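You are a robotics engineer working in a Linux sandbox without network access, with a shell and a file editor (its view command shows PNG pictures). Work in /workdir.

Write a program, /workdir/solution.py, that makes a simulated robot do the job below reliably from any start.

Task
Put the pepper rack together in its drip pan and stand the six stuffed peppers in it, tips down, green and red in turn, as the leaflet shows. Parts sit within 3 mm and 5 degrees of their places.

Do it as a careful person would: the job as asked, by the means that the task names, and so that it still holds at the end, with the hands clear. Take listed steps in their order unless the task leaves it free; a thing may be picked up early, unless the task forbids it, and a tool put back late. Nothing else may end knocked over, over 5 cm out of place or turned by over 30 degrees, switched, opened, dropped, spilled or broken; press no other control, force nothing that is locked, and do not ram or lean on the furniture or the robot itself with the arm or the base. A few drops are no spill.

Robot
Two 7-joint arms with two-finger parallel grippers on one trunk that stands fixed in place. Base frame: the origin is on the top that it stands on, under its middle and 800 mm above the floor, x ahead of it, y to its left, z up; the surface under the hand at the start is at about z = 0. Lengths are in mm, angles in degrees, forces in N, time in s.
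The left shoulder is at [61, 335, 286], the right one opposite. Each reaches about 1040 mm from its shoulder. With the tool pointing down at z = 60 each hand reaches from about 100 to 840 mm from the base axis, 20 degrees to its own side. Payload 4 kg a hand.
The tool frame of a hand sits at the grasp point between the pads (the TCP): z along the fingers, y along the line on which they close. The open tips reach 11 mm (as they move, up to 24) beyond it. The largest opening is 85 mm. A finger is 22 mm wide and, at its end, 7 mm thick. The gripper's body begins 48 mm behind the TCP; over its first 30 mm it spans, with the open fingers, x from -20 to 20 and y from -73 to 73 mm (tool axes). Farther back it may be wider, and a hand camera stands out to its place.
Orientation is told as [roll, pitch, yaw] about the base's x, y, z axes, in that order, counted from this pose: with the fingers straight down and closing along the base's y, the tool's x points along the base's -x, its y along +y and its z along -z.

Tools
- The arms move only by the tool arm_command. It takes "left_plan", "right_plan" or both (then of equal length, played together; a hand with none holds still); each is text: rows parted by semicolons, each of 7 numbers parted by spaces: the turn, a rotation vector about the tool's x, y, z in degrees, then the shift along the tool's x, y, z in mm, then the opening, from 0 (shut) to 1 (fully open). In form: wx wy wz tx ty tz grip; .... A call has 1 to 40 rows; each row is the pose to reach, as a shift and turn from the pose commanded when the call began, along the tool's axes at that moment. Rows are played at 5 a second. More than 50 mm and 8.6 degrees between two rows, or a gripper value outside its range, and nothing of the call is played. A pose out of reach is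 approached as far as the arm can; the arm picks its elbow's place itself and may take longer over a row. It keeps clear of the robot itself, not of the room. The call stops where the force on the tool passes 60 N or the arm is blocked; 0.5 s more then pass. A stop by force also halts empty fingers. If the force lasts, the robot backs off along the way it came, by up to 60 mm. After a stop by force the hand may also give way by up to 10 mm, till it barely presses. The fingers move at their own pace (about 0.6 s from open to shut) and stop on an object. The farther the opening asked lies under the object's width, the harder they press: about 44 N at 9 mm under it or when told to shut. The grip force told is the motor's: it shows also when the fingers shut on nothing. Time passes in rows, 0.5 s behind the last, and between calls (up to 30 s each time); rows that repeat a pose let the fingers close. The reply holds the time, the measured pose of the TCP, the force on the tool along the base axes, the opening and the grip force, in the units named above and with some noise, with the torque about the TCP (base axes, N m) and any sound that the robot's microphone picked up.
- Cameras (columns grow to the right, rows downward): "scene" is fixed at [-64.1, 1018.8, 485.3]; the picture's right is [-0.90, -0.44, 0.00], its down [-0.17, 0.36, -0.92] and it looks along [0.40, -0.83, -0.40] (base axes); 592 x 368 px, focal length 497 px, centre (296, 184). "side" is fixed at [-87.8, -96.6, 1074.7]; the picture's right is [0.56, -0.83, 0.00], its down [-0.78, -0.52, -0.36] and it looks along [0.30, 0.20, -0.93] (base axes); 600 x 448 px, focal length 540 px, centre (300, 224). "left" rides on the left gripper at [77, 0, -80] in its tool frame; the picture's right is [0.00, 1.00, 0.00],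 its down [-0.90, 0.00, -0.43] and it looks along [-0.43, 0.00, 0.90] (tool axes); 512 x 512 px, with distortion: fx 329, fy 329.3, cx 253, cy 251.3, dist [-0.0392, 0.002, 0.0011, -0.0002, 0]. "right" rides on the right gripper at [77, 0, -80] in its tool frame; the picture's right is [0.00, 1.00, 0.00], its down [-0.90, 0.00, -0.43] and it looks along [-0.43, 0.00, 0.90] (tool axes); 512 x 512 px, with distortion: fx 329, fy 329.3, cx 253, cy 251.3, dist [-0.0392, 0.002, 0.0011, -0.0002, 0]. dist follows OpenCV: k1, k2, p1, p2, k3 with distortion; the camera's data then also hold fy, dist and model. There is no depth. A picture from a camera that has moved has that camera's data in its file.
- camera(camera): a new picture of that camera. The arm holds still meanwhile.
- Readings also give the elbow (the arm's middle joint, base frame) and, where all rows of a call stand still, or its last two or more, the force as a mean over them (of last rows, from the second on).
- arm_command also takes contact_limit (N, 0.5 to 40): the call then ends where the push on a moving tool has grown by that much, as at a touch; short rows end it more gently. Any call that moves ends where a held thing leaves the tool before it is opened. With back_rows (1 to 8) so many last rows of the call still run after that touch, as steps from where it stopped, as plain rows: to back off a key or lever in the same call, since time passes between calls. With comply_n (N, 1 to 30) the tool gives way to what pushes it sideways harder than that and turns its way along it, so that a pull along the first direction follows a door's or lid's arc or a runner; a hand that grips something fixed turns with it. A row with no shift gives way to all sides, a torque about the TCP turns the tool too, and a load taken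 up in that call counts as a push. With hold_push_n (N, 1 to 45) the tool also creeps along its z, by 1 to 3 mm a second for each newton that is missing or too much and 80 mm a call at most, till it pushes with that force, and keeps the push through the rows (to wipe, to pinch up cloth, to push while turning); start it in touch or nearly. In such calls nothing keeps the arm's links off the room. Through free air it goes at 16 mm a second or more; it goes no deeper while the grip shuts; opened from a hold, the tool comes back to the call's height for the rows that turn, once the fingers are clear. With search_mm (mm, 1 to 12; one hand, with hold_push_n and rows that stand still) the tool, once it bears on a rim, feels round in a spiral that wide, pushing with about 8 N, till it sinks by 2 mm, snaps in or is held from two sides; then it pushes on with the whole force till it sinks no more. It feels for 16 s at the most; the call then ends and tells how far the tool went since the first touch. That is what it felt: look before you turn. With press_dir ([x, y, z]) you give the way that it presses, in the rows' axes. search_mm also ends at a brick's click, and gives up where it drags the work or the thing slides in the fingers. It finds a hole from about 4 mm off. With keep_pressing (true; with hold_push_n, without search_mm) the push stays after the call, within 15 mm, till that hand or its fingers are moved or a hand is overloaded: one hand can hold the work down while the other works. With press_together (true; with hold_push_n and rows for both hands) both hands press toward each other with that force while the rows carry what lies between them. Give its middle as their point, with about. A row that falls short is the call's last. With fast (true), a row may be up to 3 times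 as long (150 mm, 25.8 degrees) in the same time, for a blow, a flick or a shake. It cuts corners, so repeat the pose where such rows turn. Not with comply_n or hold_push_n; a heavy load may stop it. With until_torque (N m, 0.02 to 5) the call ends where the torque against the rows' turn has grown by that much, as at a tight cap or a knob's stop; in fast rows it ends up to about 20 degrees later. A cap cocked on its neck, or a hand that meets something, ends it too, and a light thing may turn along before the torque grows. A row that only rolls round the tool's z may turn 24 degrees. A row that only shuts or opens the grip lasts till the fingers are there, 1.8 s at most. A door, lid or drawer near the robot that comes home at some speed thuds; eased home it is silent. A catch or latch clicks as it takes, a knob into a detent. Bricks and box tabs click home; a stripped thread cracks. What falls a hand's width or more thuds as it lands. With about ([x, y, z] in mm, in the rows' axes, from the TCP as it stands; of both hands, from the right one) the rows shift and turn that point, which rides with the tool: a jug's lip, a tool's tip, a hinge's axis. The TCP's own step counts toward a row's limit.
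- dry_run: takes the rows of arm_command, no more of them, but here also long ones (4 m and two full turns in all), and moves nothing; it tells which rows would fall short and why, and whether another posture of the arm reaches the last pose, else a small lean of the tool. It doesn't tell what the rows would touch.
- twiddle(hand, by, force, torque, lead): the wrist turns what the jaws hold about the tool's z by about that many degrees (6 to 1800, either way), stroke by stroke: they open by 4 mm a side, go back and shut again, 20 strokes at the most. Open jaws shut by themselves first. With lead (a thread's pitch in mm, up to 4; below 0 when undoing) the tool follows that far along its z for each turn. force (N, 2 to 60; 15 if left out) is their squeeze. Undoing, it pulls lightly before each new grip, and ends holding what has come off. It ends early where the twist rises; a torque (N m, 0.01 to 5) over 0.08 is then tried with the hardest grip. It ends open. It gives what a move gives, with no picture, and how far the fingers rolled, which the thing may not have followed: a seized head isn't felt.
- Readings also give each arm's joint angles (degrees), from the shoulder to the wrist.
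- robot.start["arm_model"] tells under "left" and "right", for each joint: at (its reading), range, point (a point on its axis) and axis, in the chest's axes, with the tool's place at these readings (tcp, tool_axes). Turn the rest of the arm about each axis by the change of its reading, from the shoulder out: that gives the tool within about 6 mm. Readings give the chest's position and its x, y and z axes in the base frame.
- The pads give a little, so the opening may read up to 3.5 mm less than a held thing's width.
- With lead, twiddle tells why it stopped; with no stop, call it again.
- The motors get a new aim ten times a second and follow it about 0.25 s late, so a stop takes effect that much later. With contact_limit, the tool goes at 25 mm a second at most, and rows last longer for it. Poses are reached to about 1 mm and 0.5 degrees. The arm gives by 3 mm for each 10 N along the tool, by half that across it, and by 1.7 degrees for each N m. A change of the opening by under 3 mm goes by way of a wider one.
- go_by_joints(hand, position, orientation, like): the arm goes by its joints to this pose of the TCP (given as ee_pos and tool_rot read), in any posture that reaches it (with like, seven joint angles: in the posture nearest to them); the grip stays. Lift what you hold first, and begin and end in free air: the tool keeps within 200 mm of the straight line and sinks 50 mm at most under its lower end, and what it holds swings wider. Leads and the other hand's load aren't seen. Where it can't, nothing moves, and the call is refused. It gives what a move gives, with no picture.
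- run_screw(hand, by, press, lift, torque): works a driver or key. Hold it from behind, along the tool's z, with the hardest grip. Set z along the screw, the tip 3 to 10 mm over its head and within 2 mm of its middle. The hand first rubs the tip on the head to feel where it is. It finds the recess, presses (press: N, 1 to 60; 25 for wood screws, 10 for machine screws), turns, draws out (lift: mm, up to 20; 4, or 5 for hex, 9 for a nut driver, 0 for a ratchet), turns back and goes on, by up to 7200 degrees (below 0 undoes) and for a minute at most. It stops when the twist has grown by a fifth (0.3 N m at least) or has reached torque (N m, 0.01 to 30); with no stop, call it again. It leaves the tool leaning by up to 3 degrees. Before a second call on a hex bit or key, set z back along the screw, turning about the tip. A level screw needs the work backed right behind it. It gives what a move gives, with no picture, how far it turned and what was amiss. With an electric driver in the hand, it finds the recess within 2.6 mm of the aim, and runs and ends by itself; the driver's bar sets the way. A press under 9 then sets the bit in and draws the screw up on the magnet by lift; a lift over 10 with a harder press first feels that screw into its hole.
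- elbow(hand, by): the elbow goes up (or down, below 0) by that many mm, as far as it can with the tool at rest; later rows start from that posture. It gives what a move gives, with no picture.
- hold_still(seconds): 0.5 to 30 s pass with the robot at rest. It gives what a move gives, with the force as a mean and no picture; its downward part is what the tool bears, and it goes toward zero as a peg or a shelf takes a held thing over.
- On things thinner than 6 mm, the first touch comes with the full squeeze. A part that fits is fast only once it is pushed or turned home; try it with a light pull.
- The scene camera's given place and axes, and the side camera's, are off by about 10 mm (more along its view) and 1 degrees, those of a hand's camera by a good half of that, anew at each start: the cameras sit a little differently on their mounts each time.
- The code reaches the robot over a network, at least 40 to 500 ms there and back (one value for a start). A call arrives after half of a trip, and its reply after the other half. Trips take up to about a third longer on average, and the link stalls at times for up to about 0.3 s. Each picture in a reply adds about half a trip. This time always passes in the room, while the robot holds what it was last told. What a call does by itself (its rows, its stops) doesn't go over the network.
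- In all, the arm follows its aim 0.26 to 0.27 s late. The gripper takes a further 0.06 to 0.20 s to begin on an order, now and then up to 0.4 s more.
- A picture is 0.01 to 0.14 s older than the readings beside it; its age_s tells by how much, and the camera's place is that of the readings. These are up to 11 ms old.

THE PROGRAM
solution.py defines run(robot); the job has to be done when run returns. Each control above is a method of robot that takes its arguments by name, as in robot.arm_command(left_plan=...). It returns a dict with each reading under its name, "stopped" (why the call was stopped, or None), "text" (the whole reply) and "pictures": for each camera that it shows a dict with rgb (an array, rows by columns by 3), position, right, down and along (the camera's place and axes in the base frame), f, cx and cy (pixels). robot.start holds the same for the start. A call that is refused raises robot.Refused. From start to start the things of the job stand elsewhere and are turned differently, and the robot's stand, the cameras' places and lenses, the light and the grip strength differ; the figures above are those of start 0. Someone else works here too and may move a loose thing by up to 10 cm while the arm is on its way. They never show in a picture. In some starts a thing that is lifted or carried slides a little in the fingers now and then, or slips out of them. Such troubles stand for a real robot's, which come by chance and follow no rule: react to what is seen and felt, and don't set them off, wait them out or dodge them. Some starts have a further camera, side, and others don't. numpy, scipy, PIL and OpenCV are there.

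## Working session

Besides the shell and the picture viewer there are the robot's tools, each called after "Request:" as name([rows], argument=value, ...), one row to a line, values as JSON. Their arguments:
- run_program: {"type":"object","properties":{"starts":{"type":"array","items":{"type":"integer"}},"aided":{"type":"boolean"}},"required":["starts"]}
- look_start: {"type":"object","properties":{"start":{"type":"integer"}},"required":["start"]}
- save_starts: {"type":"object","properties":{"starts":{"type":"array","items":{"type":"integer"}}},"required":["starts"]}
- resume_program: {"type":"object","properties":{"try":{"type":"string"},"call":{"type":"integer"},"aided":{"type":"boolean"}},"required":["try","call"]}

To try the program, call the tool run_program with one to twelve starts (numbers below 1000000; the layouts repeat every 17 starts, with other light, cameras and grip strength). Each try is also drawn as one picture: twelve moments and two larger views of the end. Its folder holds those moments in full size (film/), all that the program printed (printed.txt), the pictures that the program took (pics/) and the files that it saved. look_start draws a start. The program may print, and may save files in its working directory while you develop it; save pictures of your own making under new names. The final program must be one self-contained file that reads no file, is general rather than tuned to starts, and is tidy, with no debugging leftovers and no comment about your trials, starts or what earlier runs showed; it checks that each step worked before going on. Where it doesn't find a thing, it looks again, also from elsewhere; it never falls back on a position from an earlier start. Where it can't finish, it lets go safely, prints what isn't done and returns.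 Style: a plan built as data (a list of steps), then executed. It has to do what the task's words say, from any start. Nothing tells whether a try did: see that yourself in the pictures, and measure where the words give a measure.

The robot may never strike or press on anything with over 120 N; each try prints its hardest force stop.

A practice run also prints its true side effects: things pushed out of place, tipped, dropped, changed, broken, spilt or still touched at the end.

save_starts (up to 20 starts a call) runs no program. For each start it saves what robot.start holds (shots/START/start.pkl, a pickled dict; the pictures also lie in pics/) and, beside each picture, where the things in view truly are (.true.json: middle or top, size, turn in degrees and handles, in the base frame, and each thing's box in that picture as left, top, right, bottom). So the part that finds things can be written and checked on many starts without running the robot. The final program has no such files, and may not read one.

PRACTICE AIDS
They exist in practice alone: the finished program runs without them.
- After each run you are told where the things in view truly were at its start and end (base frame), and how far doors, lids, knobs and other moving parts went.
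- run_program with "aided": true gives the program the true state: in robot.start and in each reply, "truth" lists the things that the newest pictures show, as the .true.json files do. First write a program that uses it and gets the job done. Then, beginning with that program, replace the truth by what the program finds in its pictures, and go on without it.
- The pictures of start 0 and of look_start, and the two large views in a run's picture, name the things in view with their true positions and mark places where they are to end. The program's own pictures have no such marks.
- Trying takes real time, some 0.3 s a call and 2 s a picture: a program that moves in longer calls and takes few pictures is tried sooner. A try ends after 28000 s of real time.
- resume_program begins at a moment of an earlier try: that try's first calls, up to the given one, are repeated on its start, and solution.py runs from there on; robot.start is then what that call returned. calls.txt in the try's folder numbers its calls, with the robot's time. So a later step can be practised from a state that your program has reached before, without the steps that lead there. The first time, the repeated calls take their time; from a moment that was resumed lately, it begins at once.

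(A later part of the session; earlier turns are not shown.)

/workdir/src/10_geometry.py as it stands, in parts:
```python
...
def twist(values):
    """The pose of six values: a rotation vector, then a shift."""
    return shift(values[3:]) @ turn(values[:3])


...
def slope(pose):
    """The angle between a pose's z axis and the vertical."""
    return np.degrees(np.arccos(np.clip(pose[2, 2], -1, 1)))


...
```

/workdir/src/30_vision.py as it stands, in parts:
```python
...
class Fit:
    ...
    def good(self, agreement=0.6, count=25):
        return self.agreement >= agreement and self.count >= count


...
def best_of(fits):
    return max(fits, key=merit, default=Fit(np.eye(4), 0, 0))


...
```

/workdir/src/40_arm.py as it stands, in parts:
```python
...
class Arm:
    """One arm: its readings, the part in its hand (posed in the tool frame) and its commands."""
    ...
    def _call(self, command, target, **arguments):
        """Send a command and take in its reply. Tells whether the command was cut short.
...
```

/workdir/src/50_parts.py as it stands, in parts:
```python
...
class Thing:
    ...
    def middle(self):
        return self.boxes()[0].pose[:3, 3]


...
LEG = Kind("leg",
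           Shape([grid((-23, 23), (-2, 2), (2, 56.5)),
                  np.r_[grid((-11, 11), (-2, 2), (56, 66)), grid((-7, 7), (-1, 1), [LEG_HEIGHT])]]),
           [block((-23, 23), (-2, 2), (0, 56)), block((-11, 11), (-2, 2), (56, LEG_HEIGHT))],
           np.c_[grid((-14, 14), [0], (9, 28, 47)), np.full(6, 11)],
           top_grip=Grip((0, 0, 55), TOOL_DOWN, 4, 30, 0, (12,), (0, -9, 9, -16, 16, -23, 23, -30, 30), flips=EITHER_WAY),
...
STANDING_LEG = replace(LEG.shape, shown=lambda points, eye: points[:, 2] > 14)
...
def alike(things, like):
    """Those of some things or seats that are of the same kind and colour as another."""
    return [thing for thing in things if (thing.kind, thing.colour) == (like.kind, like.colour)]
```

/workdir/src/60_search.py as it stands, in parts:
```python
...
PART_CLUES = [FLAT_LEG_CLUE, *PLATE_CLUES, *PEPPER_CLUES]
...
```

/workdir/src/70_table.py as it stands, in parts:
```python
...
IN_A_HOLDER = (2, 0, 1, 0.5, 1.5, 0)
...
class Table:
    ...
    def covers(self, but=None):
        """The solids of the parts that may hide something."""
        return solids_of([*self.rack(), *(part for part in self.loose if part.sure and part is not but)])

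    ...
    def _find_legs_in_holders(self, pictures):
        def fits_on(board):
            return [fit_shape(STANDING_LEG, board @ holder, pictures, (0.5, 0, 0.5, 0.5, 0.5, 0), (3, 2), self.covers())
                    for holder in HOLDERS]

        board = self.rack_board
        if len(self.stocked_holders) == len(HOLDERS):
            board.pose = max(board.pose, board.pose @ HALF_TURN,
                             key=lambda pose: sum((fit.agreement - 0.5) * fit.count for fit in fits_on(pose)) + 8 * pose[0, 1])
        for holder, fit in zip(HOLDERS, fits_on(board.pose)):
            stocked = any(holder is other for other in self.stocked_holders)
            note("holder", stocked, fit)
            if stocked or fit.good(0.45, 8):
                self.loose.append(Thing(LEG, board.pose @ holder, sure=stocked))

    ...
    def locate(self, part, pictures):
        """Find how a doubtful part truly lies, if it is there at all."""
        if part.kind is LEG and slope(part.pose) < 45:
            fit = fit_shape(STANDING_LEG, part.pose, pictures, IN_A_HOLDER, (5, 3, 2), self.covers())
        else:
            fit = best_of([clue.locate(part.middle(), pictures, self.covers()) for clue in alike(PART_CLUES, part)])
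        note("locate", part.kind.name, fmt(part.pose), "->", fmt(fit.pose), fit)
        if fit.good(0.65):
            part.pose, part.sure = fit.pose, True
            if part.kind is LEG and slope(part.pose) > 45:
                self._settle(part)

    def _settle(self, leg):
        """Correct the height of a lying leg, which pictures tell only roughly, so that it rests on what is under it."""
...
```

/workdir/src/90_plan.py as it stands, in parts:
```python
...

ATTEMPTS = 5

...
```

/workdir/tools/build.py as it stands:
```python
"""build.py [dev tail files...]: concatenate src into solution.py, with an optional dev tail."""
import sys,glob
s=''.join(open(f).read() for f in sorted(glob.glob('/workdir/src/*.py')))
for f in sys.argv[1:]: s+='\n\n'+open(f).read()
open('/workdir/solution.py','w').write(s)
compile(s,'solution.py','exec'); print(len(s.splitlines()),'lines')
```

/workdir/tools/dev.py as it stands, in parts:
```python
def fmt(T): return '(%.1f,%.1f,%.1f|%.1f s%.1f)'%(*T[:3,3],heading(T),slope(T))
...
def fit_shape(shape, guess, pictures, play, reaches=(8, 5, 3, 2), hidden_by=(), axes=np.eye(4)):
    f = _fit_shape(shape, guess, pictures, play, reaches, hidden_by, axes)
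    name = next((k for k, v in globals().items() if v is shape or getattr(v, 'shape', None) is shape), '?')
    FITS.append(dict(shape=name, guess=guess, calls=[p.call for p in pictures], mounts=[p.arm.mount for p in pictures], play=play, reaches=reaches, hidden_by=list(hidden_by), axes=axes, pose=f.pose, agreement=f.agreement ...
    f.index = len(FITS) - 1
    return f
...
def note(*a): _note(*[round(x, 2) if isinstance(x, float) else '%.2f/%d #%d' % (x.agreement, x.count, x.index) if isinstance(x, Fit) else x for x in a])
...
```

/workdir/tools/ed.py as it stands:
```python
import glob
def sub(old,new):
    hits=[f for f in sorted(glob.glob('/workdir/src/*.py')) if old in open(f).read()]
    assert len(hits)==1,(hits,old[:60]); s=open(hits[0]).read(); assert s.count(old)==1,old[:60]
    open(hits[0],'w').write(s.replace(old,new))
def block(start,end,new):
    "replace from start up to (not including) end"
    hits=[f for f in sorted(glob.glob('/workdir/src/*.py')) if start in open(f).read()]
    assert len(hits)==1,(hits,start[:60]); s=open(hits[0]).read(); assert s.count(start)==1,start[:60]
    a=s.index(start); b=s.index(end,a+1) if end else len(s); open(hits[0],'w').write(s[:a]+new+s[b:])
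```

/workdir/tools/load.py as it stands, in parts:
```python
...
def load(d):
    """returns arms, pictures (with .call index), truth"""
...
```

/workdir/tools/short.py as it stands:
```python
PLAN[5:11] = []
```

```bash
cd /workdir; python3 - <<'E'
exec(open('tools/ed.py').read())
sub("if stocked or fit.good(0.45, 8):","if stocked or fit.agreement > 0.45 or fit.count < 8:")
sub("""        if part.kind is LEG and slope(part.pose) < 45:
            fit = fit_shape(STANDING_LEG, part.pose, pictures, IN_A_HOLDER, (5, 3, 2), self.covers())
        else:
            fit = best_of([clue.locate(part.middle(), pictures, self.covers()) for clue in alike(PART_CLUES, part)])
        note("locate", part.kind.name, fmt(part.pose), "->", fmt(fit.pose), fit)
        if fit.good(0.65):
            part.pose, part.sure = fit.pose, True
            if part.kind is LEG and slope(part.pose) > 45:
                self._settle(part)
""","""        if part.kind is LEG and slope(part.pose) < 45:
            fit = fit_shape(STANDING_LEG, part.pose, pictures, IN_A_HOLDER, (5, 3, 2), self.covers())
        else:
            fit = best_of([clue.locate(part.middle(), pictures, self.covers()) for clue in alike(PART_CLUES, part)])
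        note("locate", part.kind.name, fmt(part.pose), "->", fmt(fit.pose), fit)
        lying_leg = part.kind is LEG and slope(part.pose) > 45
        if fit.good(0.75 if lying_leg else 0.65):
            part.pose, part.sure = fit.pose, True
            if lying_leg:
                self._settle(part)
""")
sub("ATTEMPTS = 5","ATTEMPTS = 9")
E
cat > tools/drop.py <<'E'
# dev: open the fingers in mid-carry now and then
import random
_plain_play = Arm._play
def _drop_play(self, rows, **options):
    if not hasattr(self.robot, 'rng') or not isinstance(self.robot.__dict__.get('rng'), random.Random):
        pass
    return _plain_play(self, rows, **options)
RNG = {}
def _drop_play(self, rows, **options):
    rng = RNG.setdefault(0, random.Random(int(np.asarray(self.robot.start['pictures']['left']['rgb'], int).sum()) + SALT))
    if self.load and not self.other.load and not options and len(rows) > 4 and BUDGET[self.load.kind.name] > 0:
        for k in range(2, len(rows) - 2):
            if rng.random() < RATE[self.load.kind.name]:
                BUDGET[self.load.kind.name] -= 1
                wide = min(self.width + 14, 85)
                seq = [(r, self.opening) for r in rows[:k]] + [(rows[k], wide)] * 3 + [(rows[k], self.opening)] * 3
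                plan = "; ".join(" ".join(f"{v:.3f}" for v in (*r, o / 85)) for r, o in seq[:40])
                note('DROP', self.load.kind.name, self.load.colour, self.name, fmt(self.aim @ twist(rows[k]) @ self.load.pose))
                return self._call(self.robot.arm_command, self.aim @ twist(rows[k]), **{f"{self.name}_plan": plan})
    return _plain_play(self, rows, **options)
Arm._play = _drop_play
E
sed -i '4,7d' tools/drop.py; head -8 tools/drop.py
cat > tools/drop_lp.py <<'E'
BUDGET = dict(leg=3, plate=2, pepper=0); RATE = dict(leg=0.05, plate=0.07, pepper=0); SALT = 0
E
cat > tools/drop_p.py <<'E'
BUDGET = dict(leg=0, plate=0, pepper=5); RATE = dict(leg=0, plate=0, pepper=0.025); SALT = 0
E
python3 tools/build.py tools/short.py tools/rec.py tools/dev.py tools/drop_lp.py tools/drop.py
```

```text
# dev: open the fingers in mid-carry now and then
import random
_plain_play = Arm._play
RNG = {}
def _drop_play(self, rows, **options):
    rng = RNG.setdefault(0, random.Random(int(np.asarray(self.robot.start['pictures']['left']['rgb'], int).sum()) + SALT))
    if self.load and not self.other.load and not options and len(rows) > 4 and BUDGET[self.load.kind.name] > 0:
        for k in range(2, len(rows) - 2):
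1923 lines
```

Request:
run_program(starts=[59,60,61,62,63,64], aided=true)

```text
start 59: the program ran to its end; ended at 1141 s after 436 calls; force stops 0; side effects: none; picture: runs/020_start59/film.png
truly, at the start (base frame, mm): drip pan middle [505.0, 51.0, 10.0], turned 158.0 degrees; rack leg middle [328.0, 418.0, 44.0], turned -94.0 degrees; rack leg middle [321.0, 318.0, 44.0], turned -94.0 degrees; holed rack plate middle [434.0, 360.0, 22.0], turned -94.0 degrees; green stuffed pepper middle [277.0, -256.0, 24.0], turned -88.0 degrees; red stuffed pepper middle [280.0, -331.0, 24.0], turned -88.0 degrees; green stuffed pepper middle [395.0, -327.0, 24.0], turned -88.0 degrees; red stuffed pepper middle [283.0, -406.0, 24.0], turned -88.0 degrees; green stuffed pepper middle [398.0, -402.0, 24.0], turned -88.0 degrees; red stuffed pepper middle [392.0, -252.0, 24.0], turned -88.0 degrees; pepper board middle [342.0, -332.0, 6.0], turned -88.0 degrees; leaflet middle [642.0, 390.0, 133.0], turned -90.0 degrees; rack board middle [384.0, 364.0, 13.0], turned -94.0 degrees
truly, at the end (base frame, mm): drip pan middle [505.0, 51.0, 10.0], turned 158.0 degrees; rack leg middle [393.0, 112.0, 40.0], turned 158.0 degrees; rack leg middle [622.0, 4.0, 40.0], turned 159.0 degrees; holed rack plate middle [434.0, 360.0, 22.0], turned -94.0 degrees; green stuffed pepper middle [277.0, -256.0, 24.0], turned -88.0 degrees; red stuffed pepper middle [280.0, -331.0, 24.0], turned -88.0 degrees; green stuffed pepper middle [395.0, -327.0, 24.0], turned -88.0 degrees; red stuffed pepper middle [283.0, -406.0, 24.0], turned -88.0 degrees; green stuffed pepper middle [398.0, -402.0, 24.0], turned -88.0 degrees; red stuffed pepper middle [392.0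, -252.0, 24.0], turned -88.0 degrees; rack board middle [384.0, 364.0, 13.0], turned -94.0 degrees; pepper board middle [342.0, -332.0, 6.0], turned -88.0 degrees; leaflet middle [642.0, 390.0, 133.0], turned -90.0 degrees
stand leg 1 in its socket: the leg slipped out of the left hand
stand leg 1 in its socket: the leg slipped out of the left hand
stand leg 1 in its socket: the fingers did not get hold of the leg
stand leg 1 in its socket: the leg slipped out of the right hand
stand leg 1 in its socket: the fingers did not get hold of the leg
stand leg 2 in its socket: the leg slipped out of the right hand
stand leg 2 in its socket: the fingers did not get hold of the leg
stand leg 2 in its socket: the fingers did not get hold of the leg
stand leg 2 in its socket: the fingers did not get hold of the leg
stand leg 2 in its socket: the leg does not sit as it should
stand leg 2 in its socket: the fingers find no room round the leg
stand leg 2 in its socket: no  leg is in sight
stand leg 2 in its socket: no  leg is in sight
stand leg 2 in its socket: no  leg is in sight
not done: stand leg 2 in its socket
not done: lay the plate over the tabs

start 60: the program ran to its end; ended at 709 s after 259 calls; force stops 0; side effects: none; picture: runs/020_start60/film.png
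truly, at the start (base frame, mm): drip pan middle [396.0, 36.0, 10.0], turned 147.0 degrees; rack leg middle [231.0, 466.0, 44.0], turned -77.0 degrees; rack leg middle [253.0, 368.0, 44.0], turned -77.0 degrees; holed rack plate middle [349.0, 442.0, 22.0], turned -77.0 degrees; green stuffed pepper middle [323.0, -210.0, 24.0], turned -86.0 degrees; red stuffed pepper middle [328.0, -285.0, 24.0], turned -86.0 degrees; green stuffed pepper middle [443.0, -278.0, 24.0], turned -86.0 degrees; red stuffed pepper middle [332.0, -360.0, 24.0], turned -86.0 degrees; green stuffed pepper middle [447.0, -353.0, 24.0], turned -86.0 degrees; red stuffed pepper middle [438.0, -203.0, 24.0], turned -86.0 degrees; pepper board middle [390.0, -284.0, 6.0], turned -86.0 degrees; leaflet middle [570.0, 417.0, 133.0], turned -87.0 degrees; rack board middle [300.0, 430.0, 13.0], turned -77.0 degrees
truly, at the end (base frame, mm): drip pan middle [396.0, 36.0, 10.0], turned 147.0 degrees; rack leg middle [458.0, 256.0, 2.0], turned 96.0 degrees; rack leg middle [408.0, 202.0, 2.0], turned -111.0 degrees; holed rack plate middle [349.0, 442.0, 22.0], turned -77.0 degrees; green stuffed pepper middle [323.0, -210.0, 24.0], turned -86.0 degrees; red stuffed pepper middle [328.0, -285.0, 24.0], turned -86.0 degrees; green stuffed pepper middle [443.0, -278.0, 24.0], turned -86.0 degrees; red stuffed pepper middle [332.0, -360.0, 24.0], turned -86.0 degrees; green stuffed pepper middle [447.0, -353.0, 24.0], turned -86.0 degrees; red stuffed pepper middle [438.0, -203.0, 24.0], turned -86.0 degrees; rack board middle [300.0, 431.0, 13.0], turned -77.0 degrees; pepper board middle [390.0, -284.0, 6.0], turned -86.0 degrees; leaflet middle [571.0, 418.0, 133.0], turned -86.0 degrees
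stand leg 1 in its socket: the leg slipped out of the left hand
stand leg 1 in its socket: the leg slipped out of the left hand
stand leg 1 in its socket: the fingers did not get hold of the leg
stand leg 1 in its socket: the fingers did not get hold of the leg
stand leg 1 in its socket: the fingers did not get hold of the leg
stand leg 1 in its socket: the fingers did not get hold of the leg
stand leg 1 in its socket: the fingers did not get hold of the leg
stand leg 1 in its socket: the fingers did not get hold of the leg
stand leg 1 in its socket: the fingers did not get hold of the leg
not done: stand leg 1 in its socket
not done: stand leg 2 in its socket
not done: lay the plate over the tabs

start 61: the program ran to its end; ended at 268 s after 111 calls; force stops 0; side effects: none; picture: runs/020_start61/film.png
truly, at the start (base frame, mm): drip pan middle [483.0, -93.0, 10.0], turned 59.0 degrees; rack leg middle [340.0, 295.0, 44.0], turned -90.0 degrees; rack leg middle [340.0, 195.0, 44.0], turned -90.0 degrees; holed rack plate middle [306.0, 56.0, 6.0], turned -7.0 degrees; green stuffed pepper middle [399.0, -329.0, 24.0], turned -88.0 degrees; red stuffed pepper middle [402.0, -404.0, 24.0], turned -88.0 degrees; green stuffed pepper middle [517.0, -399.0, 24.0], turned -88.0 degrees; red stuffed pepper middle [406.0, -479.0, 24.0], turned -88.0 degrees; green stuffed pepper middle [521.0, -474.0, 24.0], turned -88.0 degrees; red stuffed pepper middle [514.0, -324.0, 24.0], turned -88.0 degrees; pepper board middle [464.0, -404.0, 6.0], turned -88.0 degrees; rack board middle [400.0, 245.0, 13.0], turned -90.0 degrees; leaflet middle [642.0, 290.0, 133.0], turned -90.0 degrees
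truly, at the end (base frame, mm): drip pan middle [483.0, -93.0, 10.0], turned 59.0 degrees; rack leg middle [418.0, -201.0, 40.0], turned -121.0 degrees; rack leg middle [547.0, 16.0, 40.0], turned -121.0 degrees; holed rack plate middle [483.0, -93.0, 56.0], turned 59.0 degrees; green stuffed pepper middle [399.0, -329.0, 24.0], turned -88.0 degrees; red stuffed pepper middle [402.0, -404.0, 24.0], turned -88.0 degrees; green stuffed pepper middle [517.0, -399.0, 24.0], turned -88.0 degrees; red stuffed pepper middle [406.0, -479.0, 24.0], turned -88.0 degrees; green stuffed pepper middle [521.0, -474.0, 24.0], turned -88.0 degrees; red stuffed pepper middle [514.0, -324.0, 24.0], turned -88.0 degrees; pepper board middle [464.0, -404.0, 6.0], turned -88.0 degrees; rack board middle [400.0, 244.0, 13.0], turned -90.0 degrees; leaflet middle [642.0, 290.0, 133.0], turned -90.0 degrees
stand leg 1 in its socket: the leg slipped out of the left hand

start 62: the program ran to its end; ended at 326 s after 145 calls; force stops 0; side effects: none; picture: runs/020_start62/film.png
truly, at the start (base frame, mm): drip pan middle [385.0, 100.0, 10.0], turned -29.0 degrees; rack leg middle [354.0, 503.0, 44.0], turned -89.0 degrees; rack leg middle [356.0, 403.0, 44.0], turned -89.0 degrees; holed rack plate middle [465.0, 455.0, 22.0], turned -89.0 degrees; green stuffed pepper middle [312.0, -154.0, 24.0], turned -80.0 degrees; red stuffed pepper middle [325.0, -228.0, 24.0], turned -80.0 degrees; green stuffed pepper middle [438.0, -208.0, 24.0], turned -80.0 degrees; red stuffed pepper middle [338.0, -301.0, 24.0], turned -80.0 degrees; green stuffed pepper middle [451.0, -281.0, 24.0], turned -80.0 degrees; red stuffed pepper middle [425.0, -134.0, 24.0],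 turned -80.0 degrees; pepper board middle [386.0, -220.0, 6.0], turned -80.0 degrees; rack board middle [415.0, 454.0, 13.0], turned -89.0 degrees; leaflet middle [642.0, 490.0, 133.0], turned -90.0 degrees
truly, at the end (base frame, mm): drip pan middle [385.0, 100.0, 10.0], turned -29.0 degrees; rack leg middle [275.0, 161.0, 40.0], turned 151.0 degrees; rack leg middle [496.0, 39.0, 40.0], turned 151.0 degrees; holed rack plate middle [386.0, 100.0, 56.0], turned 151.0 degrees; green stuffed pepper middle [312.0, -154.0, 24.0], turned -80.0 degrees; red stuffed pepper middle [325.0, -228.0, 24.0], turned -80.0 degrees; green stuffed pepper middle [438.0, -208.0, 24.0], turned -80.0 degrees; red stuffed pepper middle [338.0, -301.0, 24.0], turned -80.0 degrees; green stuffed pepper middle [451.0, -281.0, 24.0], turned -80.0 degrees; red stuffed pepper middle [425.0, -134.0, 24.0], turned -80.0 degrees; rack board middle [415.0, 454.0, 13.0], turned -89.0 degrees; pepper board middle [386.0, -220.0, 6.0], turned -80.0 degrees; leaflet middle [642.0, 490.0, 133.0], turned -90.0 degrees
stand leg 1 in its socket: the leg slipped out of the left hand
stand leg 1 in its socket: the leg slipped out of the left hand
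lay the plate over the tabs: the plate slipped out of the left hand

start 63: the program ran to its end; ended at 283 s after 106 calls; force stops 0; side effects: none; picture: runs/020_start63/film.png
truly, at the start (base frame, mm): drip pan middle [450.0, 100.0, 10.0], turned 11.0 degrees; rack leg middle [303.0, 519.0, 44.0], turned -102.0 degrees; rack leg middle [282.0, 421.0, 44.0], turned -102.0 degrees; holed rack plate middle [368.0, 229.0, 6.0], turned -6.0 degrees; green stuffed pepper middle [292.0, -155.0, 24.0], turned -92.0 degrees; red stuffed pepper middle [289.0, -230.0, 24.0], turned -92.0 degrees; green stuffed pepper middle [404.0, -234.0, 24.0], turned -92.0 degrees; red stuffed pepper middle [286.0, -305.0, 24.0], turned -92.0 degrees; green stuffed pepper middle [401.0, -309.0, 24.0], turned -92.0 degrees; red stuffed pepper middle [407.0, -159.0, 24.0], turned -92.0 degrees; pepper board middle [351.0, -235.0, 6.0], turned -92.0 degrees; leaflet middle [628.0, 463.0, 133.0], turned -90.0 degrees; rack board middle [351.0, 457.0, 13.0], turned -102.0 degrees
truly, at the end (base frame, mm): drip pan middle [450.0, 100.0, 10.0], turned 11.0 degrees; rack leg middle [326.0, 76.0, 40.0], turned -169.0 degrees; rack leg middle [574.0, 125.0, 40.0], turned -169.0 degrees; holed rack plate middle [450.0, 100.0, 56.0], turned 11.0 degrees; green stuffed pepper middle [292.0, -155.0, 24.0], turned -92.0 degrees; red stuffed pepper middle [289.0, -230.0, 24.0], turned -92.0 degrees; green stuffed pepper middle [404.0, -234.0, 24.0], turned -92.0 degrees; red stuffed pepper middle [286.0, -305.0, 24.0], turned -92.0 degrees; green stuffed pepper middle [401.0, -309.0, 24.0], turned -92.0 degrees; red stuffed pepper middle [407.0, -159.0, 24.0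], turned -92.0 degrees; rack board middle [351.0, 457.0, 13.0], turned -102.0 degrees; pepper board middle [351.0, -235.0, 6.0], turned -92.0 degrees; leaflet middle [628.0, 463.0, 133.0], turned -90.0 degrees
lay the plate over the tabs: the fingers met something on their way to the plate

start 64: the program ran to its end; ended at 348 s after 123 calls; force stops 0; side effects: none; picture: runs/020_start64/film.png
truly, at the start (base frame, mm): drip pan middle [502.0, 106.0, 10.0], turned 41.0 degrees; rack leg middle [341.0, 514.0, 44.0], turned -98.0 degrees; rack leg middle [328.0, 415.0, 44.0], turned -98.0 degrees; holed rack plate middle [309.0, 470.0, 14.0], turned 171.0 degrees; green stuffed pepper middle [369.0, -150.0, 24.0], turned -99.0 degrees; red stuffed pepper middle [356.0, -224.0, 24.0], turned -99.0 degrees; green stuffed pepper middle [470.0, -243.0, 24.0], turned -99.0 degrees; red stuffed pepper middle [344.0, -298.0, 24.0], turned -99.0 degrees; green stuffed pepper middle [458.0, -317.0, 24.0], turned -99.0 degrees; red stuffed pepper middle [482.0, -169.0, 24.0], turned -99.0 degrees; pepper board middle [417.0, -237.0, 6.0], turned -99.0 degrees; leaflet middle [642.0, 490.0, 133.0], turned -90.0 degrees; rack board middle [394.0, 456.0, 13.0], turned -98.0 degrees
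truly, at the end (base frame, mm): drip pan middle [502.0, 106.0, 10.0], turned 41.0 degrees; rack leg middle [408.0, 23.0, 40.0], turned -139.0 degrees; rack leg middle [597.0, 190.0, 40.0], turned -139.0 degrees; holed rack plate middle [502.0, 106.0, 56.0], turned 41.0 degrees; green stuffed pepper middle [369.0, -150.0, 24.0], turned -99.0 degrees; red stuffed pepper middle [356.0, -224.0, 24.0], turned -99.0 degrees; green stuffed pepper middle [470.0, -243.0, 24.0], turned -99.0 degrees; red stuffed pepper middle [344.0, -298.0, 24.0], turned -99.0 degrees; green stuffed pepper middle [458.0, -317.0, 24.0], turned -99.0 degrees; red stuffed pepper middle [482.0, -169.0, 24.0], turned -99.0 degrees; rack board middle [394.0, 456.0, 13.0], turned -98.0 degrees; pepper board middle [417.0, -237.0, 6.0], turned -99.0 degrees; leaflet middle [642.0, 490.0, 133.0], turned -90.0 degrees
lay the plate over the tabs: the plate slipped out of the left hand
lay the plate over the tabs: the plate slipped out of the left hand
```

```bash
cd /workdir; grep -v '^found .*pepper\|^holder\|^measure\|^confirm pan\|found  plate' runs/020_start60/trace.txt | awk '/^confirm leg/{f=6} /^(locate|settled|DROP|!!|found)/{print; next} f>0{print; f--}' | cut -c1-175 | head -130
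```

```text
confirm leg (252.9,367.9,8.0|13.2 s0.0) -> (253.1,368.2,8.0|13.8 s0.2) 0.96/23 #50
   [19] t59 left rows3 [258.0, 368.2, 119.7] [-0.5, 23.1, 13.3] w 85.3 0.0 F [-0.2, 0.3, -0.5]  
   [20] t61 left rows2 [258.1, 368.3, 119.8] [-0.5, 23.0, 13.4] w 29.7 0.0 F [-0.1, -0.2, 0.1]  
   [21] t64 left rows11 feel [260.4, 371.3, 76.2] [0.0, 23.1, 14.0] w 29.7 0.0 F [0.3, -0.3, 0.7]  
   [22] t65 left rows2 [260.4, 371.2, 76.3] [-0.1, 23.1, 13.9] w 4.3 22.1 F [-0.2, -1.4, -0.5]  
   [23] t68 left rows7 [259.1, 371.2, 137.2] [0.0, 23.1, 14.0] w 4.3 22.5 F [0.0, 0.4, 0.0]  
DROP leg  left (376.9,278.7,59.7|28.5 s3.1)
!! the leg slipped out of the left hand
found  leg (672.8,234.4,8.0|-86.7 s90.0) 0.74/27 #71
found  leg (296.3,-417.4,8.0|-176.2 s90.0) 0.67/42 #72
found  leg (397.3,237.2,8.0|-24.4 s90.0) 0.53/110 #70
locate leg (296.3,-417.4,8.0|-176.2 s90.0) -> (269.4,-393.5,6.5|93.7 s90.6) 0.64/129 #88
locate leg (397.3,237.2,8.0|-24.4 s90.0) -> (398.8,238.6,3.4|-24.7 s90.2) 0.90/145 #99
settled (398.8,238.6,4.0|-24.7 s90.2)
confirm leg (230.2,465.4,8.0|13.2 s0.0) -> (230.2,466.2,8.0|13.1 s0.3) 1.00/19 #106
   [46] t127 left rows3 [234.1, 464.8, 119.6] [0.0, -15.9, -166.5] w 85.2 0.1 F [0.4, -1.2, -0.3]  
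   [47] t129 left rows2 [234.1, 465.0, 119.7] [0.0, -15.8, -166.8] w 30.4 0.0 F [-0.2, 1.1, 0.0]  
   [48] t132 left rows11 feel [233.6, 467.0, 77.6] [-0.3, -16.0, -167.0] w 30.4 0.0 F [0.5, -0.6, 0.1]  
   [49] t133 left rows2 [233.9, 467.0, 77.5] [-0.3, -16.0, -167.0] w 4.0 22.6 F [0.1, -0.1, -0.1]  
   [50] t136 left rows7 [232.8, 468.1, 136.8] [-0.3, -16.0, -167.0] w 4.0 22.4 F [0.0, -1.1, -0.6]  
DROP leg  left (387.8,295.8,78.2|-71.6 s1.8)
!! the leg slipped out of the left hand
found  leg (400.2,238.9,8.0|-24.7 s90.0) 0.75/71 #126
found  leg (651.8,206.1,8.0|-176.0 s90.0) 0.68/31 #131
found  leg (430.5,281.5,8.0|30.7 s90.0) 0.58/74 #127
locate leg (400.2,238.9,8.0|-24.7 s90.0) -> (429.9,281.5,3.3|31.2 s90.6) 0.92/144 #148
settled (429.9,281.5,4.1|31.2 s90.6)
locate leg (430.5,281.5,8.0|30.7 s90.0) -> (398.7,238.6,3.7|-24.5 s90.1) 0.88/160 #150
settled (398.7,238.6,3.9|-24.5 s90.1)
confirm leg (398.7,238.6,3.9|-24.5 s90.1) -> (398.7,239.5,3.9|-23.8 s90.0) 0.75/97 #162
   [74] t206 right rows3 [386.8, 215.6, 70.5] [4.9, -0.2, -113.8] w 85.1 0.1 F [-0.5, 0.6, 0.4]  
   [75] t207 right rows2 [386.7, 215.5, 70.5] [4.9, -0.2, -113.8] w 55.4 0.1 F [-0.8, 0.8, -0.2]  
   [76] t211 right rows13 feel [386.2, 213.8, 22.7] [5.2, 0.1, -113.8] w 55.4 0.0 F [0.0, 0.4, 1.4] stopped in row 13 (right hand): the force on the tool changed by as much as
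   [77] t213 right rows2 [385.8, 214.6, 25.8] [5.3, 0.4, -113.7] w 29.7 3.2 F [-1.4, 0.3, 4.6]  
!! the fingers did not get hold of the leg
   [78] t214 right rows2 [386.0, 214.3, 25.9] [5.3, 0.1, -113.8] w 55.1 0.1 F [-0.3, -0.1, 0.0]  
found  leg (406.4,234.5,8.0|-23.9 s90.0) 0.84/74 #182
found  leg (427.7,280.3,8.0|30.8 s90.0) 0.70/74 #183
found  leg (386.1,701.7,8.0|-95.0 s90.0) 0.79/33 #185
locate leg (406.4,234.5,8.0|-23.9 s90.0) -> (429.9,281.5,3.8|31.2 s90.5) 0.93/150 #196
settled (429.9,281.5,3.8|31.2 s90.5)
locate leg (427.7,280.3,8.0|30.8 s90.0) -> (406.6,235.2,1.8|-23.7 s89.7) 0.97/140 #213
settled (406.6,235.2,3.4|-23.7 s89.7)
confirm leg (406.6,235.2,3.4|-23.7 s89.7) -> (407.0,236.1,3.4|-23.1 s89.7) 0.86/104 #218
   [100] t280 right rows3 [389.0, 200.9, 67.2] [3.8, -0.3, -113.2] w 85.5 0.1 F [0.1, -0.4, 0.0]  
   [101] t281 right rows2 [389.0, 200.9, 67.2] [3.8, -0.3, -113.2] w 55.2 0.0 F [-0.3, 0.2, 0.1]  
   [102] t285 right rows13 feel [391.7, 197.3, 22.0] [3.8, -0.3, -113.2] w 55.2 0.3 F [-0.1, -0.8, 0.2] stopped in row 13 (right hand): the force on the tool changed by as muc
   [103] t286 right rows2 [392.1, 199.1, 25.9] [4.0, 0.0, -113.1] w 30.6 0.1 F [-0.6, 1.3, 5.3]  
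!! the fingers did not get hold of the leg
   [104] t288 right rows2 [392.1, 199.0, 26.0] [4.0, 0.0, -113.1] w 55.4 0.1 F [0.1, -0.1, -0.7]  
found  leg (428.9,282.4,8.0|30.9 s90.0) 0.85/79 #239
found  leg (416.7,234.3,8.0|-22.8 s90.0) 0.73/83 #238
found  leg (475.8,-199.8,8.0|-80.1 s90.0) 0.60/62 #243
locate leg (229.9,465.2,8.0|13.1 s0.0) -> (229.6,465.5,8.0|12.8 s1.6) 0.30/66 #250
locate leg (428.9,282.4,8.0|30.9 s90.0) -> (415.8,233.4,1.1|-22.9 s89.2) 0.97/142 #261
settled (415.8,233.4,3.1|-22.9 s89.2)
locate leg (416.7,234.3,8.0|-22.8 s90.0) -> (429.9,282.0,2.3|31.0 s90.0) 0.85/156 #267
settled (429.9,282.0,2.7|31.0 s90.0)
confirm leg (415.8,233.4,3.1|-22.9 s89.2) -> (416.8,234.0,3.2|-22.5 s89.1) 0.87/97 #275
   [131] t361 right rows3 [405.0, 209.2, 69.1] [3.5, -0.9, -112.5] w 85.3 0.0 F [-0.4, 0.1, -0.3]  
   [132] t362 right rows2 [405.0, 209.2, 69.1] [3.5, -0.9, -112.5] w 55.1 0.1 F [-1.0, 0.3, -0.2]  
   [133] t366 right rows13 feel [405.8, 208.7, 22.0] [3.4, -0.9, -112.5] w 55.1 0.2 F [0.4, 0.5, 1.2] stopped in row 13 (right hand): the force on the tool changed by as much 
   [134] t367 right rows2 [406.0, 210.6, 26.6] [3.2, -0.5, -112.4] w 28.6 1.2 F [0.9, 0.4, 6.9]  
!! the fingers did not get hold of the leg
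   [135] t370 right rows2 [406.0, 210.6, 26.9] [3.1, -0.5, -112.4] w 55.7 0.0 F [-0.5, -0.1, -1.1]  
found  leg (421.6,230.5,8.0|-21.1 s90.0) 0.67/76 #295
found  leg (432.2,279.9,8.0|33.2 s90.0) 0.64/76 #296
found  leg (351.7,593.0,8.0|12.8 s90.0) 0.64/44 #300
locate leg (231.0,466.1,8.0|13.1 s0.0) -> (231.3,465.5,8.0|13.8 s0.6) 0.42/59 #307
locate leg (421.6,230.5,8.0|-21.1 s90.0) -> (422.8,232.9,3.6|-22.3 s89.2) 0.91/147 #315
settled (422.8,232.9,4.0|-22.3 s89.2)
locate leg (432.2,279.9,8.0|33.2 s90.0) -> (429.8,281.4,2.8|35.1 s88.9) 0.96/142 #323
settled (429.8,281.4,6.4|35.1 s88.9)
confirm leg (422.8,232.9,4.0|-22.3 s89.2) -> (423.4,232.6,3.9|-22.7 s89.2) 0.85/99 #332
   [162] t443 right rows3 [408.9, 195.3, 67.0] [-5.4, -0.8, -112.5] w 85.2 0.0 F [-0.4, 0.1, -0.1]  
   [163] t445 right rows2 [408.9, 195.4, 67.1] [-5.4, -0.8, -113.0] w 55.2 0.0 F [1.0, 0.2, -0.1]  
   [164] t448 right rows13 feel [410.4, 195.8, 22.9] [-5.3, -0.8, -113.0] w 55.8 0.9 F [-1.7, -0.8, 3.7]  
   [165] t450 right rows2 [413.1, 197.1, 25.7] [-5.2, -0.3, -113.0] w 29.8 0.2 F [0.9, -0.9, 0.0] stopped in row 2 (right hand): the held thing left the tool; the commanded po
!! the fingers did not get hold of the leg
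   [166] t452 right rows2 [412.7, 197.1, 25.3] [-5.2, -0.3, -113.0] w 55.5 0.0 F [0.3, 0.4, -0.3]  
found  leg (431.0,280.0,8.0|33.9 s90.0) 0.70/76 #353
found  leg (417.9,233.8,8.0|-23.2 s90.0) 0.68/77 #352
found  leg (203.1,361.5,8.0|100.8 s90.0) 0.54/79 #359
locate leg (230.6,465.7,8.0|13.1 s0.0) -> (230.7,466.7,8.0|13.7 s1.7) 0.35/57 #364
locate leg (431.0,280.0,8.0|33.9 s90.0) -> (418.2,234.3,2.1|-23.5 s90.2) 0.95/133 #371
settled (418.2,234.3,3.1|-23.5 s90.2)
locate leg (417.9,233.8,8.0|-23.2 s90.0) -> (430.1,281.6,1.9|34.6 s88.7) 0.89/163 #386
settled (430.1,281.6,2.5|34.6 s88.7)
confirm leg (418.2,234.3,3.1|-23.5 s90.2) -> (418.7,235.1,3.1|-23.5 s90.2) 0.97/94 #389
   [192] t526 right rows3 [414.7, 218.9, 68.5] [-2.5, 0.2, -113.6] w 85.1 0.1 F [1.1, -0.3, 0.1]  
   [193] t527 right rows2 [414.0, 219.2, 68.4] [-2.6, 0.3, -113.6] w 55.2 0.1 F [-0.7, -0.6, -0.1]  
   [194] t531 right rows13 feel [412.8, 220.8, 21.3] [-2.3, 0.2, -113.7] w 55.2 0.0 F [-0.1, -1.0, 0.7] stopped in row 13 (right hand): the force on the tool changed by as muc
   [195] t532 right rows2 [414.8, 221.9, 26.5] [-2.4, 0.5, -113.7] w 30.8 0.7 F [1.4, -1.0, 7.2]  
!! the fingers did not get hold of the leg
   [196] t534 right rows2 [414.8, 221.8, 26.6] [-2.4, 0.4, -113.7] w 55.7 0.2 F [0.5, 0.4, 1.0]  
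found  leg (412.8,239.0,8.0|-21.0 s90.0) 0.79/56 #409
found  leg (431.0,281.6,8.0|34.7 s90.0) 0.75/52 #410
found  leg (346.7,315.1,8.0|103.7 s90.0) 0.62/37 #412
locate leg (254.2,367.5,8.0|13.2 s0.0) -> (254.4,367.3,8.0|13.5 s1.2) 0.40/50 #421
locate leg (412.8,239.0,8.0|-21.0 s90.0) -> (411.0,239.0,0.6|-20.7 s87.8) 0.92/145 #423
settled (411.0,239.0,3.0|-20.7 s87.8)
locate leg (431.0,281.6,8.0|34.7 s90.0) -> (430.5,281.0,4.0|34.7 s89.8) 0.87/147 #440
settled (430.5,281.0,4.0|34.7 s89.8)
confirm leg (430.5,281.0,4.0|34.7 s89.8) -> (430.1,281.4,4.0|35.7 s89.7) 0.78/94 #446
   [222] t607 right rows3 [437.2, 267.0, 66.3] [5.3, -0.4, -54.3] w 85.5 0.1 F [0.0, 0.0, -0.3]  
   [223] t609 right rows2 [437.1, 267.0, 66.5] [5.3, -0.4, -54.3] w 55.2 0.0 F [-0.9, -0.3, -0.5]  
   [224] t612 right rows12 feel [437.9, 268.4, 22.8] [5.6, -0.2, -54.3] w 55.4 1.5 F [-0.9, -0.8, 3.1]  
   [225] t613 right rows2 [437.4, 269.8, 25.4] [5.7, 0.0, -54.3] w 30.7 2.5 F [-1.3, -1.1, 5.9]  
!! the fingers did not get hold of the leg
   [226] t615 right rows2 [437.1, 269.6, 25.6] [5.6, 0.0, -54.3] w 55.1 0.1 F [0.2, 0.2, -0.1]  
found  leg (438.3,288.7,8.0|29.4 s90.0) 0.83/60 #467
found  leg (296.1,-416.6,8.0|-176.1 s90.0) 0.64/81 #471
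found  leg (412.5,238.8,8.0|-21.8 s90.0) 0.58/76 #466
locate leg (438.3,288.7,8.0|29.4 s90.0) -> (439.2,288.3,3.3|30.1 s89.4) 0.92/147 #478
settled (439.2,288.3,3.1|30.1 s89.4)
locate leg (296.1,-416.6,8.0|-176.1 s90.0) -> (296.8,-415.6,11.7|-174.9 s94.6) 0.67/121 #491
locate leg (412.5,238.8,8.0|-21.8 s90.0) -> (411.1,239.0,1.8|-20.9 s88.7) 0.92/145 #504
settled (411.1,239.0,3.4|-20.9 s88.7)
confirm leg (411.1,239.0,3.4|-20.9 s88.7) -> (411.6,238.9,3.4|-20.6 s88.7) 0.78/92 #514
   [252] t691 right rows3 [407.6, 229.9, 70.3] [3.9, -1.1, -110.7] w 85.2 0.0 F [-0.4, 1.2, -0.2]  
   [253] t692 right rows2 [407.6, 229.9, 70.3] [3.9, -1.1, -110.7] w 55.4 0.0 F [0.3, -0.3, 0.9]  
   [254] t696 right rows13 feel [408.7, 230.2, 22.1] [3.9, -1.1, -110.7] w 55.4 0.2 F [-0.2, -0.9, 0.8] stopped in row 13 (right hand): the force on the tool changed by as muc
   [255] t697 right rows2 [409.3, 232.3, 26.1] [3.9, -1.2, -110.7] w 30.5 0.5 F [-0.4, -0.9, 6.0]  
!! the fingers did not get hold of the leg
   [256] t699 right rows2 [409.3, 232.2, 26.1] [4.0, -1.2, -110.7] w 55.8 0.1 F [0.3, -0.6, -0.4]  
```

```bash
cd /workdir; grep -v '^found .*pepper\|^holder\|^measure plate\|^confirm pan\|found  plate' runs/020_start59/trace.txt | awk '/^confirm leg/{f=6} /^(locate|settled|DROP|!!|load|slides|leg ends|worked|measure|==|noway)/{print; next} f>0{if(f<4&&f>1||f==6)print; f--}' | cut -c1-150 | grep -v 'measure leg.* 0\.[0-4]' | head -120
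```

```text
== find the pan and the parts
== set the cameras true
== stand leg 1 in its socket
confirm leg (320.5,316.1,8.0|-4.5 s0.0) -> (320.8,317.6,8.0|-4.2 s0.1) 0.89/36 #50
   [20] t59 left rows12 feel [321.7, 318.0, 76.1] [-0.3, -9.1, 176.2] w 29.6 0.1 F [0.4, -1.2, 0.7]  
   [21] t60 left rows2 [321.7, 318.0, 76.1] [-0.3, -9.1, 176.2] w 4.0 21.4 F [0.1, 0.4, -0.6]  
DROP leg  left (460.3,208.7,85.6|-74.7 s0.6)
!! the leg slipped out of the left hand
== stand leg 1 in its socket
locate leg (366.6,-406.3,8.0|86.4 s90.0) -> (448.1,-454.3,7.9|-177.9 s90.8) 0.57/141 #88
locate leg (465.6,-226.4,8.0|-88.3 s90.0) -> (464.5,-225.8,10.9|-87.9 s94.6) 0.64/125 #100
locate leg (315.0,-324.9,8.0|-85.5 s90.0) -> (217.0,-377.2,6.2|94.9 s92.8) 0.54/80 #116
confirm leg (328.4,417.2,8.0|-4.3 s0.0) -> (328.5,417.3,8.0|-4.3 s0.1) 1.00/29 #118
   [49] t130 left rows12 feel [330.5, 417.1, 76.2] [0.0, -9.1, 175.7] w 29.7 0.0 F [-0.3, 0.1, 0.1]  
   [50] t131 left rows2 [330.5, 417.0, 76.3] [-0.1, -9.0, 175.7] w 3.9 21.2 F [-0.5, 0.0, -0.1]  
DROP leg  left (494.7,205.1,86.2|-90.5 s1.2)
!! the leg slipped out of the left hand
== stand leg 1 in its socket
locate leg (518.1,237.5,8.0|-5.5 s90.0) -> (517.5,236.4,3.6|-5.5 s91.7) 0.90/148 #160
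settled (517.5,236.4,5.0|-5.5 s91.7)
locate leg (270.8,313.4,8.0|86.5 s90.0) -> (278.7,321.3,28.0|79.7 s98.0) 0.52/155 #169
locate leg (460.5,211.1,8.0|175.8 s90.0) -> (459.1,210.5,5.8|175.5 s91.5) 0.77/98 #183
settled (459.1,210.5,10.8|175.5 s91.5)
confirm leg (517.5,236.4,5.0|-5.5 s91.7) -> (519.4,237.2,5.2|-4.8 s91.6) 0.64/98 #186
   [79] t209 right rows13 feel [516.9, 201.3, 19.2] [1.7, -3.9, -4.9] w 80.2 0.1 F [1.3, 1.0, 1.0] stopped in row 13 (right hand): the force on the to
   [80] t211 right rows2 [518.0, 202.0, 23.6] [1.9, -4.0, -5.0] w 55.6 1.8 F [1.0, 0.5, 5.3]  
!! the fingers did not get hold of the leg
== stand leg 1 in its socket
locate leg (328.3,416.7,8.0|-4.3 s0.0) -> (328.3,417.2,8.0|-4.4 s0.0) 0.39/61 #218
locate leg (482.2,191.2,8.0|44.3 s90.0) -> (482.8,192.0,7.5|45.2 s93.0) 0.85/149 #229
settled (482.8,192.0,5.5|45.2 s93.0)
locate leg (244.4,-460.9,8.0|-177.6 s90.0) -> (245.6,-462.3,6.8|-177.9 s90.0) 0.64/113 #231
locate leg (462.9,-226.4,8.0|-88.9 s90.0) -> (433.2,-225.9,13.2|-88.2 s98.6) 0.53/96 #252
confirm leg (482.8,192.0,5.5|45.2 s93.0) -> (483.8,191.7,5.4|45.3 s93.0) 0.86/88 #255
   [113] t297 right rows13 feel [504.1, 171.8, 23.7] [1.2, 2.9, -44.4] w 55.0 0.3 F [0.3, 0.1, 0.9] stopped in row 13 (right hand): the force on the t
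   [114] t298 right rows2 [505.2, 172.8, 25.7] [0.9, 3.0, -44.4] w 46.0 24.7 F [0.7, 0.3, 3.4]  
DROP leg  right (422.6,216.9,89.0|92.5 s62.2)
!! the leg slipped out of the right hand
== stand leg 1 in its socket
locate leg (443.2,184.8,8.0|116.4 s90.0) -> (442.0,185.6,6.7|114.5 s81.8) 0.86/147 #290
settled (442.0,185.6,7.5|114.5 s81.8)
locate leg (517.5,242.9,8.0|-5.0 s90.0) -> (518.6,244.8,2.4|-6.5 s90.8) 0.89/115 #300
settled (518.6,244.8,3.6|-6.5 s90.8)
confirm leg (442.0,185.6,7.5|114.5 s81.8) -> (442.1,186.2,7.5|114.4 s81.8) 0.66/65 #311
   [139] t366 right rows13 feel [478.3, 202.8, 30.8] [-0.5, 1.9, 24.4] w 55.5 0.0 F [-0.4, -0.8, 0.6]  
   [140] t368 right rows2 [478.1, 203.1, 32.9] [-0.5, 1.8, 24.4] w 30.4 0.1 F [-0.5, 0.6, 1.1]  
!! the fingers did not get hold of the leg
== stand leg 1 in its socket
locate leg (444.7,176.8,8.0|112.7 s90.0) -> (443.7,178.2,4.2|113.4 s84.1) 0.89/148 #344
settled (443.7,178.2,5.6|113.4 s84.1)
locate leg (518.9,246.3,8.0|-6.3 s90.0) -> (518.7,244.6,3.4|-6.2 s91.1) 0.86/112 #358
settled (518.7,244.6,3.4|-6.2 s91.1)
confirm leg (443.7,178.2,5.6|113.4 s84.1) -> (444.1,178.6,5.7|113.4 s84.1) 0.90/63 #367
   [165] t433 right rows13 feel [476.7, 189.5, 26.1] [10.6, 3.8, 24.0] w 55.3 0.1 F [0.5, 0.2, 0.8] stopped in row 13 (right hand): the force on the t
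   [166] t435 right rows2 [476.9, 190.0, 27.2] [10.7, 3.7, 24.1] w 46.1 24.3 F [1.1, 0.8, 2.5]  
slides 0.79/112 #368 0.89/120 #381
load leg [ 1.6  1.6  0.  -1.1  0.7  2.5] 0.89/120 #381
load leg [ 0.1  1.4  1.2 -1.3  0.2  1.2] 0.86/72 #387
leg ends (-0.3,0.3,-0.4|-179.9 s0.3)
measure leg (-0.1,-0.0,0.1|0.1 s0.2) 0.97/29 #391
== stand leg 2 in its socket
noway right 0 finite 10 of 30
confirm leg (518.7,244.6,3.4|-6.2 s91.1) -> (520.8,246.0,3.4|-6.4 s91.1) 0.66/96 #393
   [199] t537 right rows13 feel [510.9, 211.0, 13.7] [1.1, 1.4, -6.3] w 80.1 0.8 F [-0.1, -0.1, 2.8]  
   [200] t538 right rows2 [512.0, 211.2, 16.8] [0.8, 1.1, -6.3] w 72.0 24.9 F [2.1, 1.1, 5.1]  
!! the leg slipped out of the right hand
measure leg (-0.1,-0.0,0.0|0.1 s0.2) 0.97/31 #423
== stand leg 2 in its socket
locate leg (517.3,253.2,8.0|-6.5 s90.0) -> (518.2,252.7,2.8|-6.5 s91.8) 0.90/146 #430
settled (518.2,252.7,4.2|-6.5 s91.8)
confirm leg (518.2,252.7,4.2|-6.5 s91.8) -> (517.9,253.4,4.2|-5.0 s91.8) 0.78/93 #437
   [223] t597 right rows13 feel [504.7, 218.4, 17.2] [1.9, -20.0, -5.7] w 80.7 1.1 F [-1.0, -0.5, 1.5]  
   [224] t599 right rows2 [505.4, 220.1, 23.2] [1.6, -20.3, -5.7] w 57.2 4.5 F [0.0, -0.1, 10.4]  
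!! the fingers did not get hold of the leg
measure leg (0.0,-0.0,0.0|0.1 s0.3) 0.97/31 #467
== stand leg 2 in its socket
locate leg (519.6,249.8,8.0|0.2 s90.0) -> (519.4,249.0,3.7|0.4 s91.1) 0.94/148 #475
settled (519.4,249.0,4.3|0.4 s91.1)
confirm leg (519.4,249.0,4.3|0.4 s91.1) -> (521.8,250.3,4.5|0.2 s91.1) 0.80/99 #481
   [245] t657 right rows12 feel [528.2, 213.8, 14.4] [1.3, -3.2, 0.3] w 80.5 0.0 F [-0.1, 0.0, 0.8]  
   [246] t658 right rows2 [528.7, 214.2, 17.0] [0.6, -3.5, 0.3] w 71.7 24.4 F [-1.1, -1.7, 3.6]  
locate leg (590.0,-159.8,13.4|-89.9 s90.1) -> (590.9,-158.2,2.7|-89.8 s89.3) 0.87/139 #493
settled (590.9,-158.2,3.5|-89.8 s89.3)
confirm leg (590.9,-158.2,3.5|-89.8 s89.3) -> (590.4,-158.6,3.6|-89.5 s89.3) 0.87/92 #494
   [262] t700 right rows13 feel [563.3, -157.5, 22.5] [4.3, -0.8, -179.8] w 54.9 0.1 F [0.6, 0.0, 0.6] stopped in row 13 (right hand): the force on th
   [263] t701 right rows2 [564.2, -155.6, 25.9] [4.2, -0.5, -179.4] w 31.2 3.4 F [0.3, 0.9, 6.1]  
!! the fingers did not get hold of the leg
measure leg (0.0,0.0,0.1|0.1 s0.3) 0.97/32 #524
== stand leg 2 in its socket
locate leg (329.2,417.0,8.0|-4.3 s0.0) -> (329.4,415.8,8.0|-4.1 s0.8) 0.36/59 #526
locate leg (434.8,-393.0,8.0|-86.2 s90.0) -> (362.7,-326.4,4.6|90.0 s90.2) 0.56/140 #528
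locate leg (591.1,-164.9,8.0|-89.4 s90.0) -> (591.5,-164.8,5.4|-89.9 s89.4) 0.88/142 #541
settled (591.5,-164.8,4.4|-89.9 s89.4)
confirm leg (591.5,-164.8,4.4|-89.9 s89.4) -> (591.5,-166.2,4.3|-90.4 s89.3) 0.85/94 #551
   [291] t771 right rows13 feel [551.5, -167.8, 23.8] [-6.2, -0.7, 179.7] w 54.7 0.1 F [-0.7, 1.4, 1.8] stopped in row 13 (right hand): the force on t
   [292] t773 right rows2 [553.0, -169.3, 25.4] [-6.0, -0.4, 179.5] w 30.5 1.1 F [0.5, -1.8, 4.2]  
!! the fingers did not get hold of the leg
measure leg (0.4,-0.0,0.2|0.1 s0.1) 0.97/32 #581
== stand leg 2 in its socket
locate leg (590.9,-158.6,8.0|-90.6 s90.0) -> (592.8,-160.1,2.2|-91.1 s87.8) 0.90/141 #592
settled (592.8,-160.1,2.8|-91.1 s87.8)
confirm leg (592.8,-160.1,2.8|-91.1 s87.8) -> (592.1,-160.2,2.8|-90.8 s87.8) 0.79/90 #595
   [312] t825 right rows13 feel [573.7, -159.9, 22.3] [-2.0, 7.6, 179.1] w 55.5 0.4 F [0.1, -0.1, 2.1] stopped in row 13 (right hand): the force on th
   [313] t827 right rows2 [574.6, -160.2, 24.1] [-2.4, 7.4, 179.0] w 46.1 24.7 F [0.3, 0.6, 3.2]  
slides 0.61/101 #596 0.88/112 #604
load leg [-1.7  2.7  0.4 -3.3  0.5  3.2] 0.88/112 #604
slides 0.76/62 #615 0.83/69 #627
load leg [-0.3  0.4  1.1  3.2  0.3  6.5] 0.83/69 #627
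leg ends (0.1,0.4,9.4|-180.0 s0.1)
worked in 1 [ 1.2 -0.6  7.8]
worked in 1.5 [ 0.6 -0.8  5.7]
worked in 2 [ 0.5 -0.5  3.7]
measure leg (0.3,0.0,0.2|0.1 s0.0) 0.97/32 #637
measure leg (0.1,0.0,0.1|0.1 s0.1) 0.97/32 #642
measure leg (0.4,0.0,0.1|0.1 s0.2) 1.00/35 #643
!! the leg does not sit as it should
measure leg (0.2,-0.0,0.1|0.1 s0.0) 0.97/32 #675
== stand leg 2 in its socket
locate leg (328.1,417.9,8.0|-4.1 s0.0) -> (328.2,418.3,8.0|-3.9 s1.2) 0.23/48 #677
locate leg (320.9,318.1,8.0|-4.1 s0.0) -> (321.2,318.1,8.0|-4.6 s0.9) 0.34/59 #678
```

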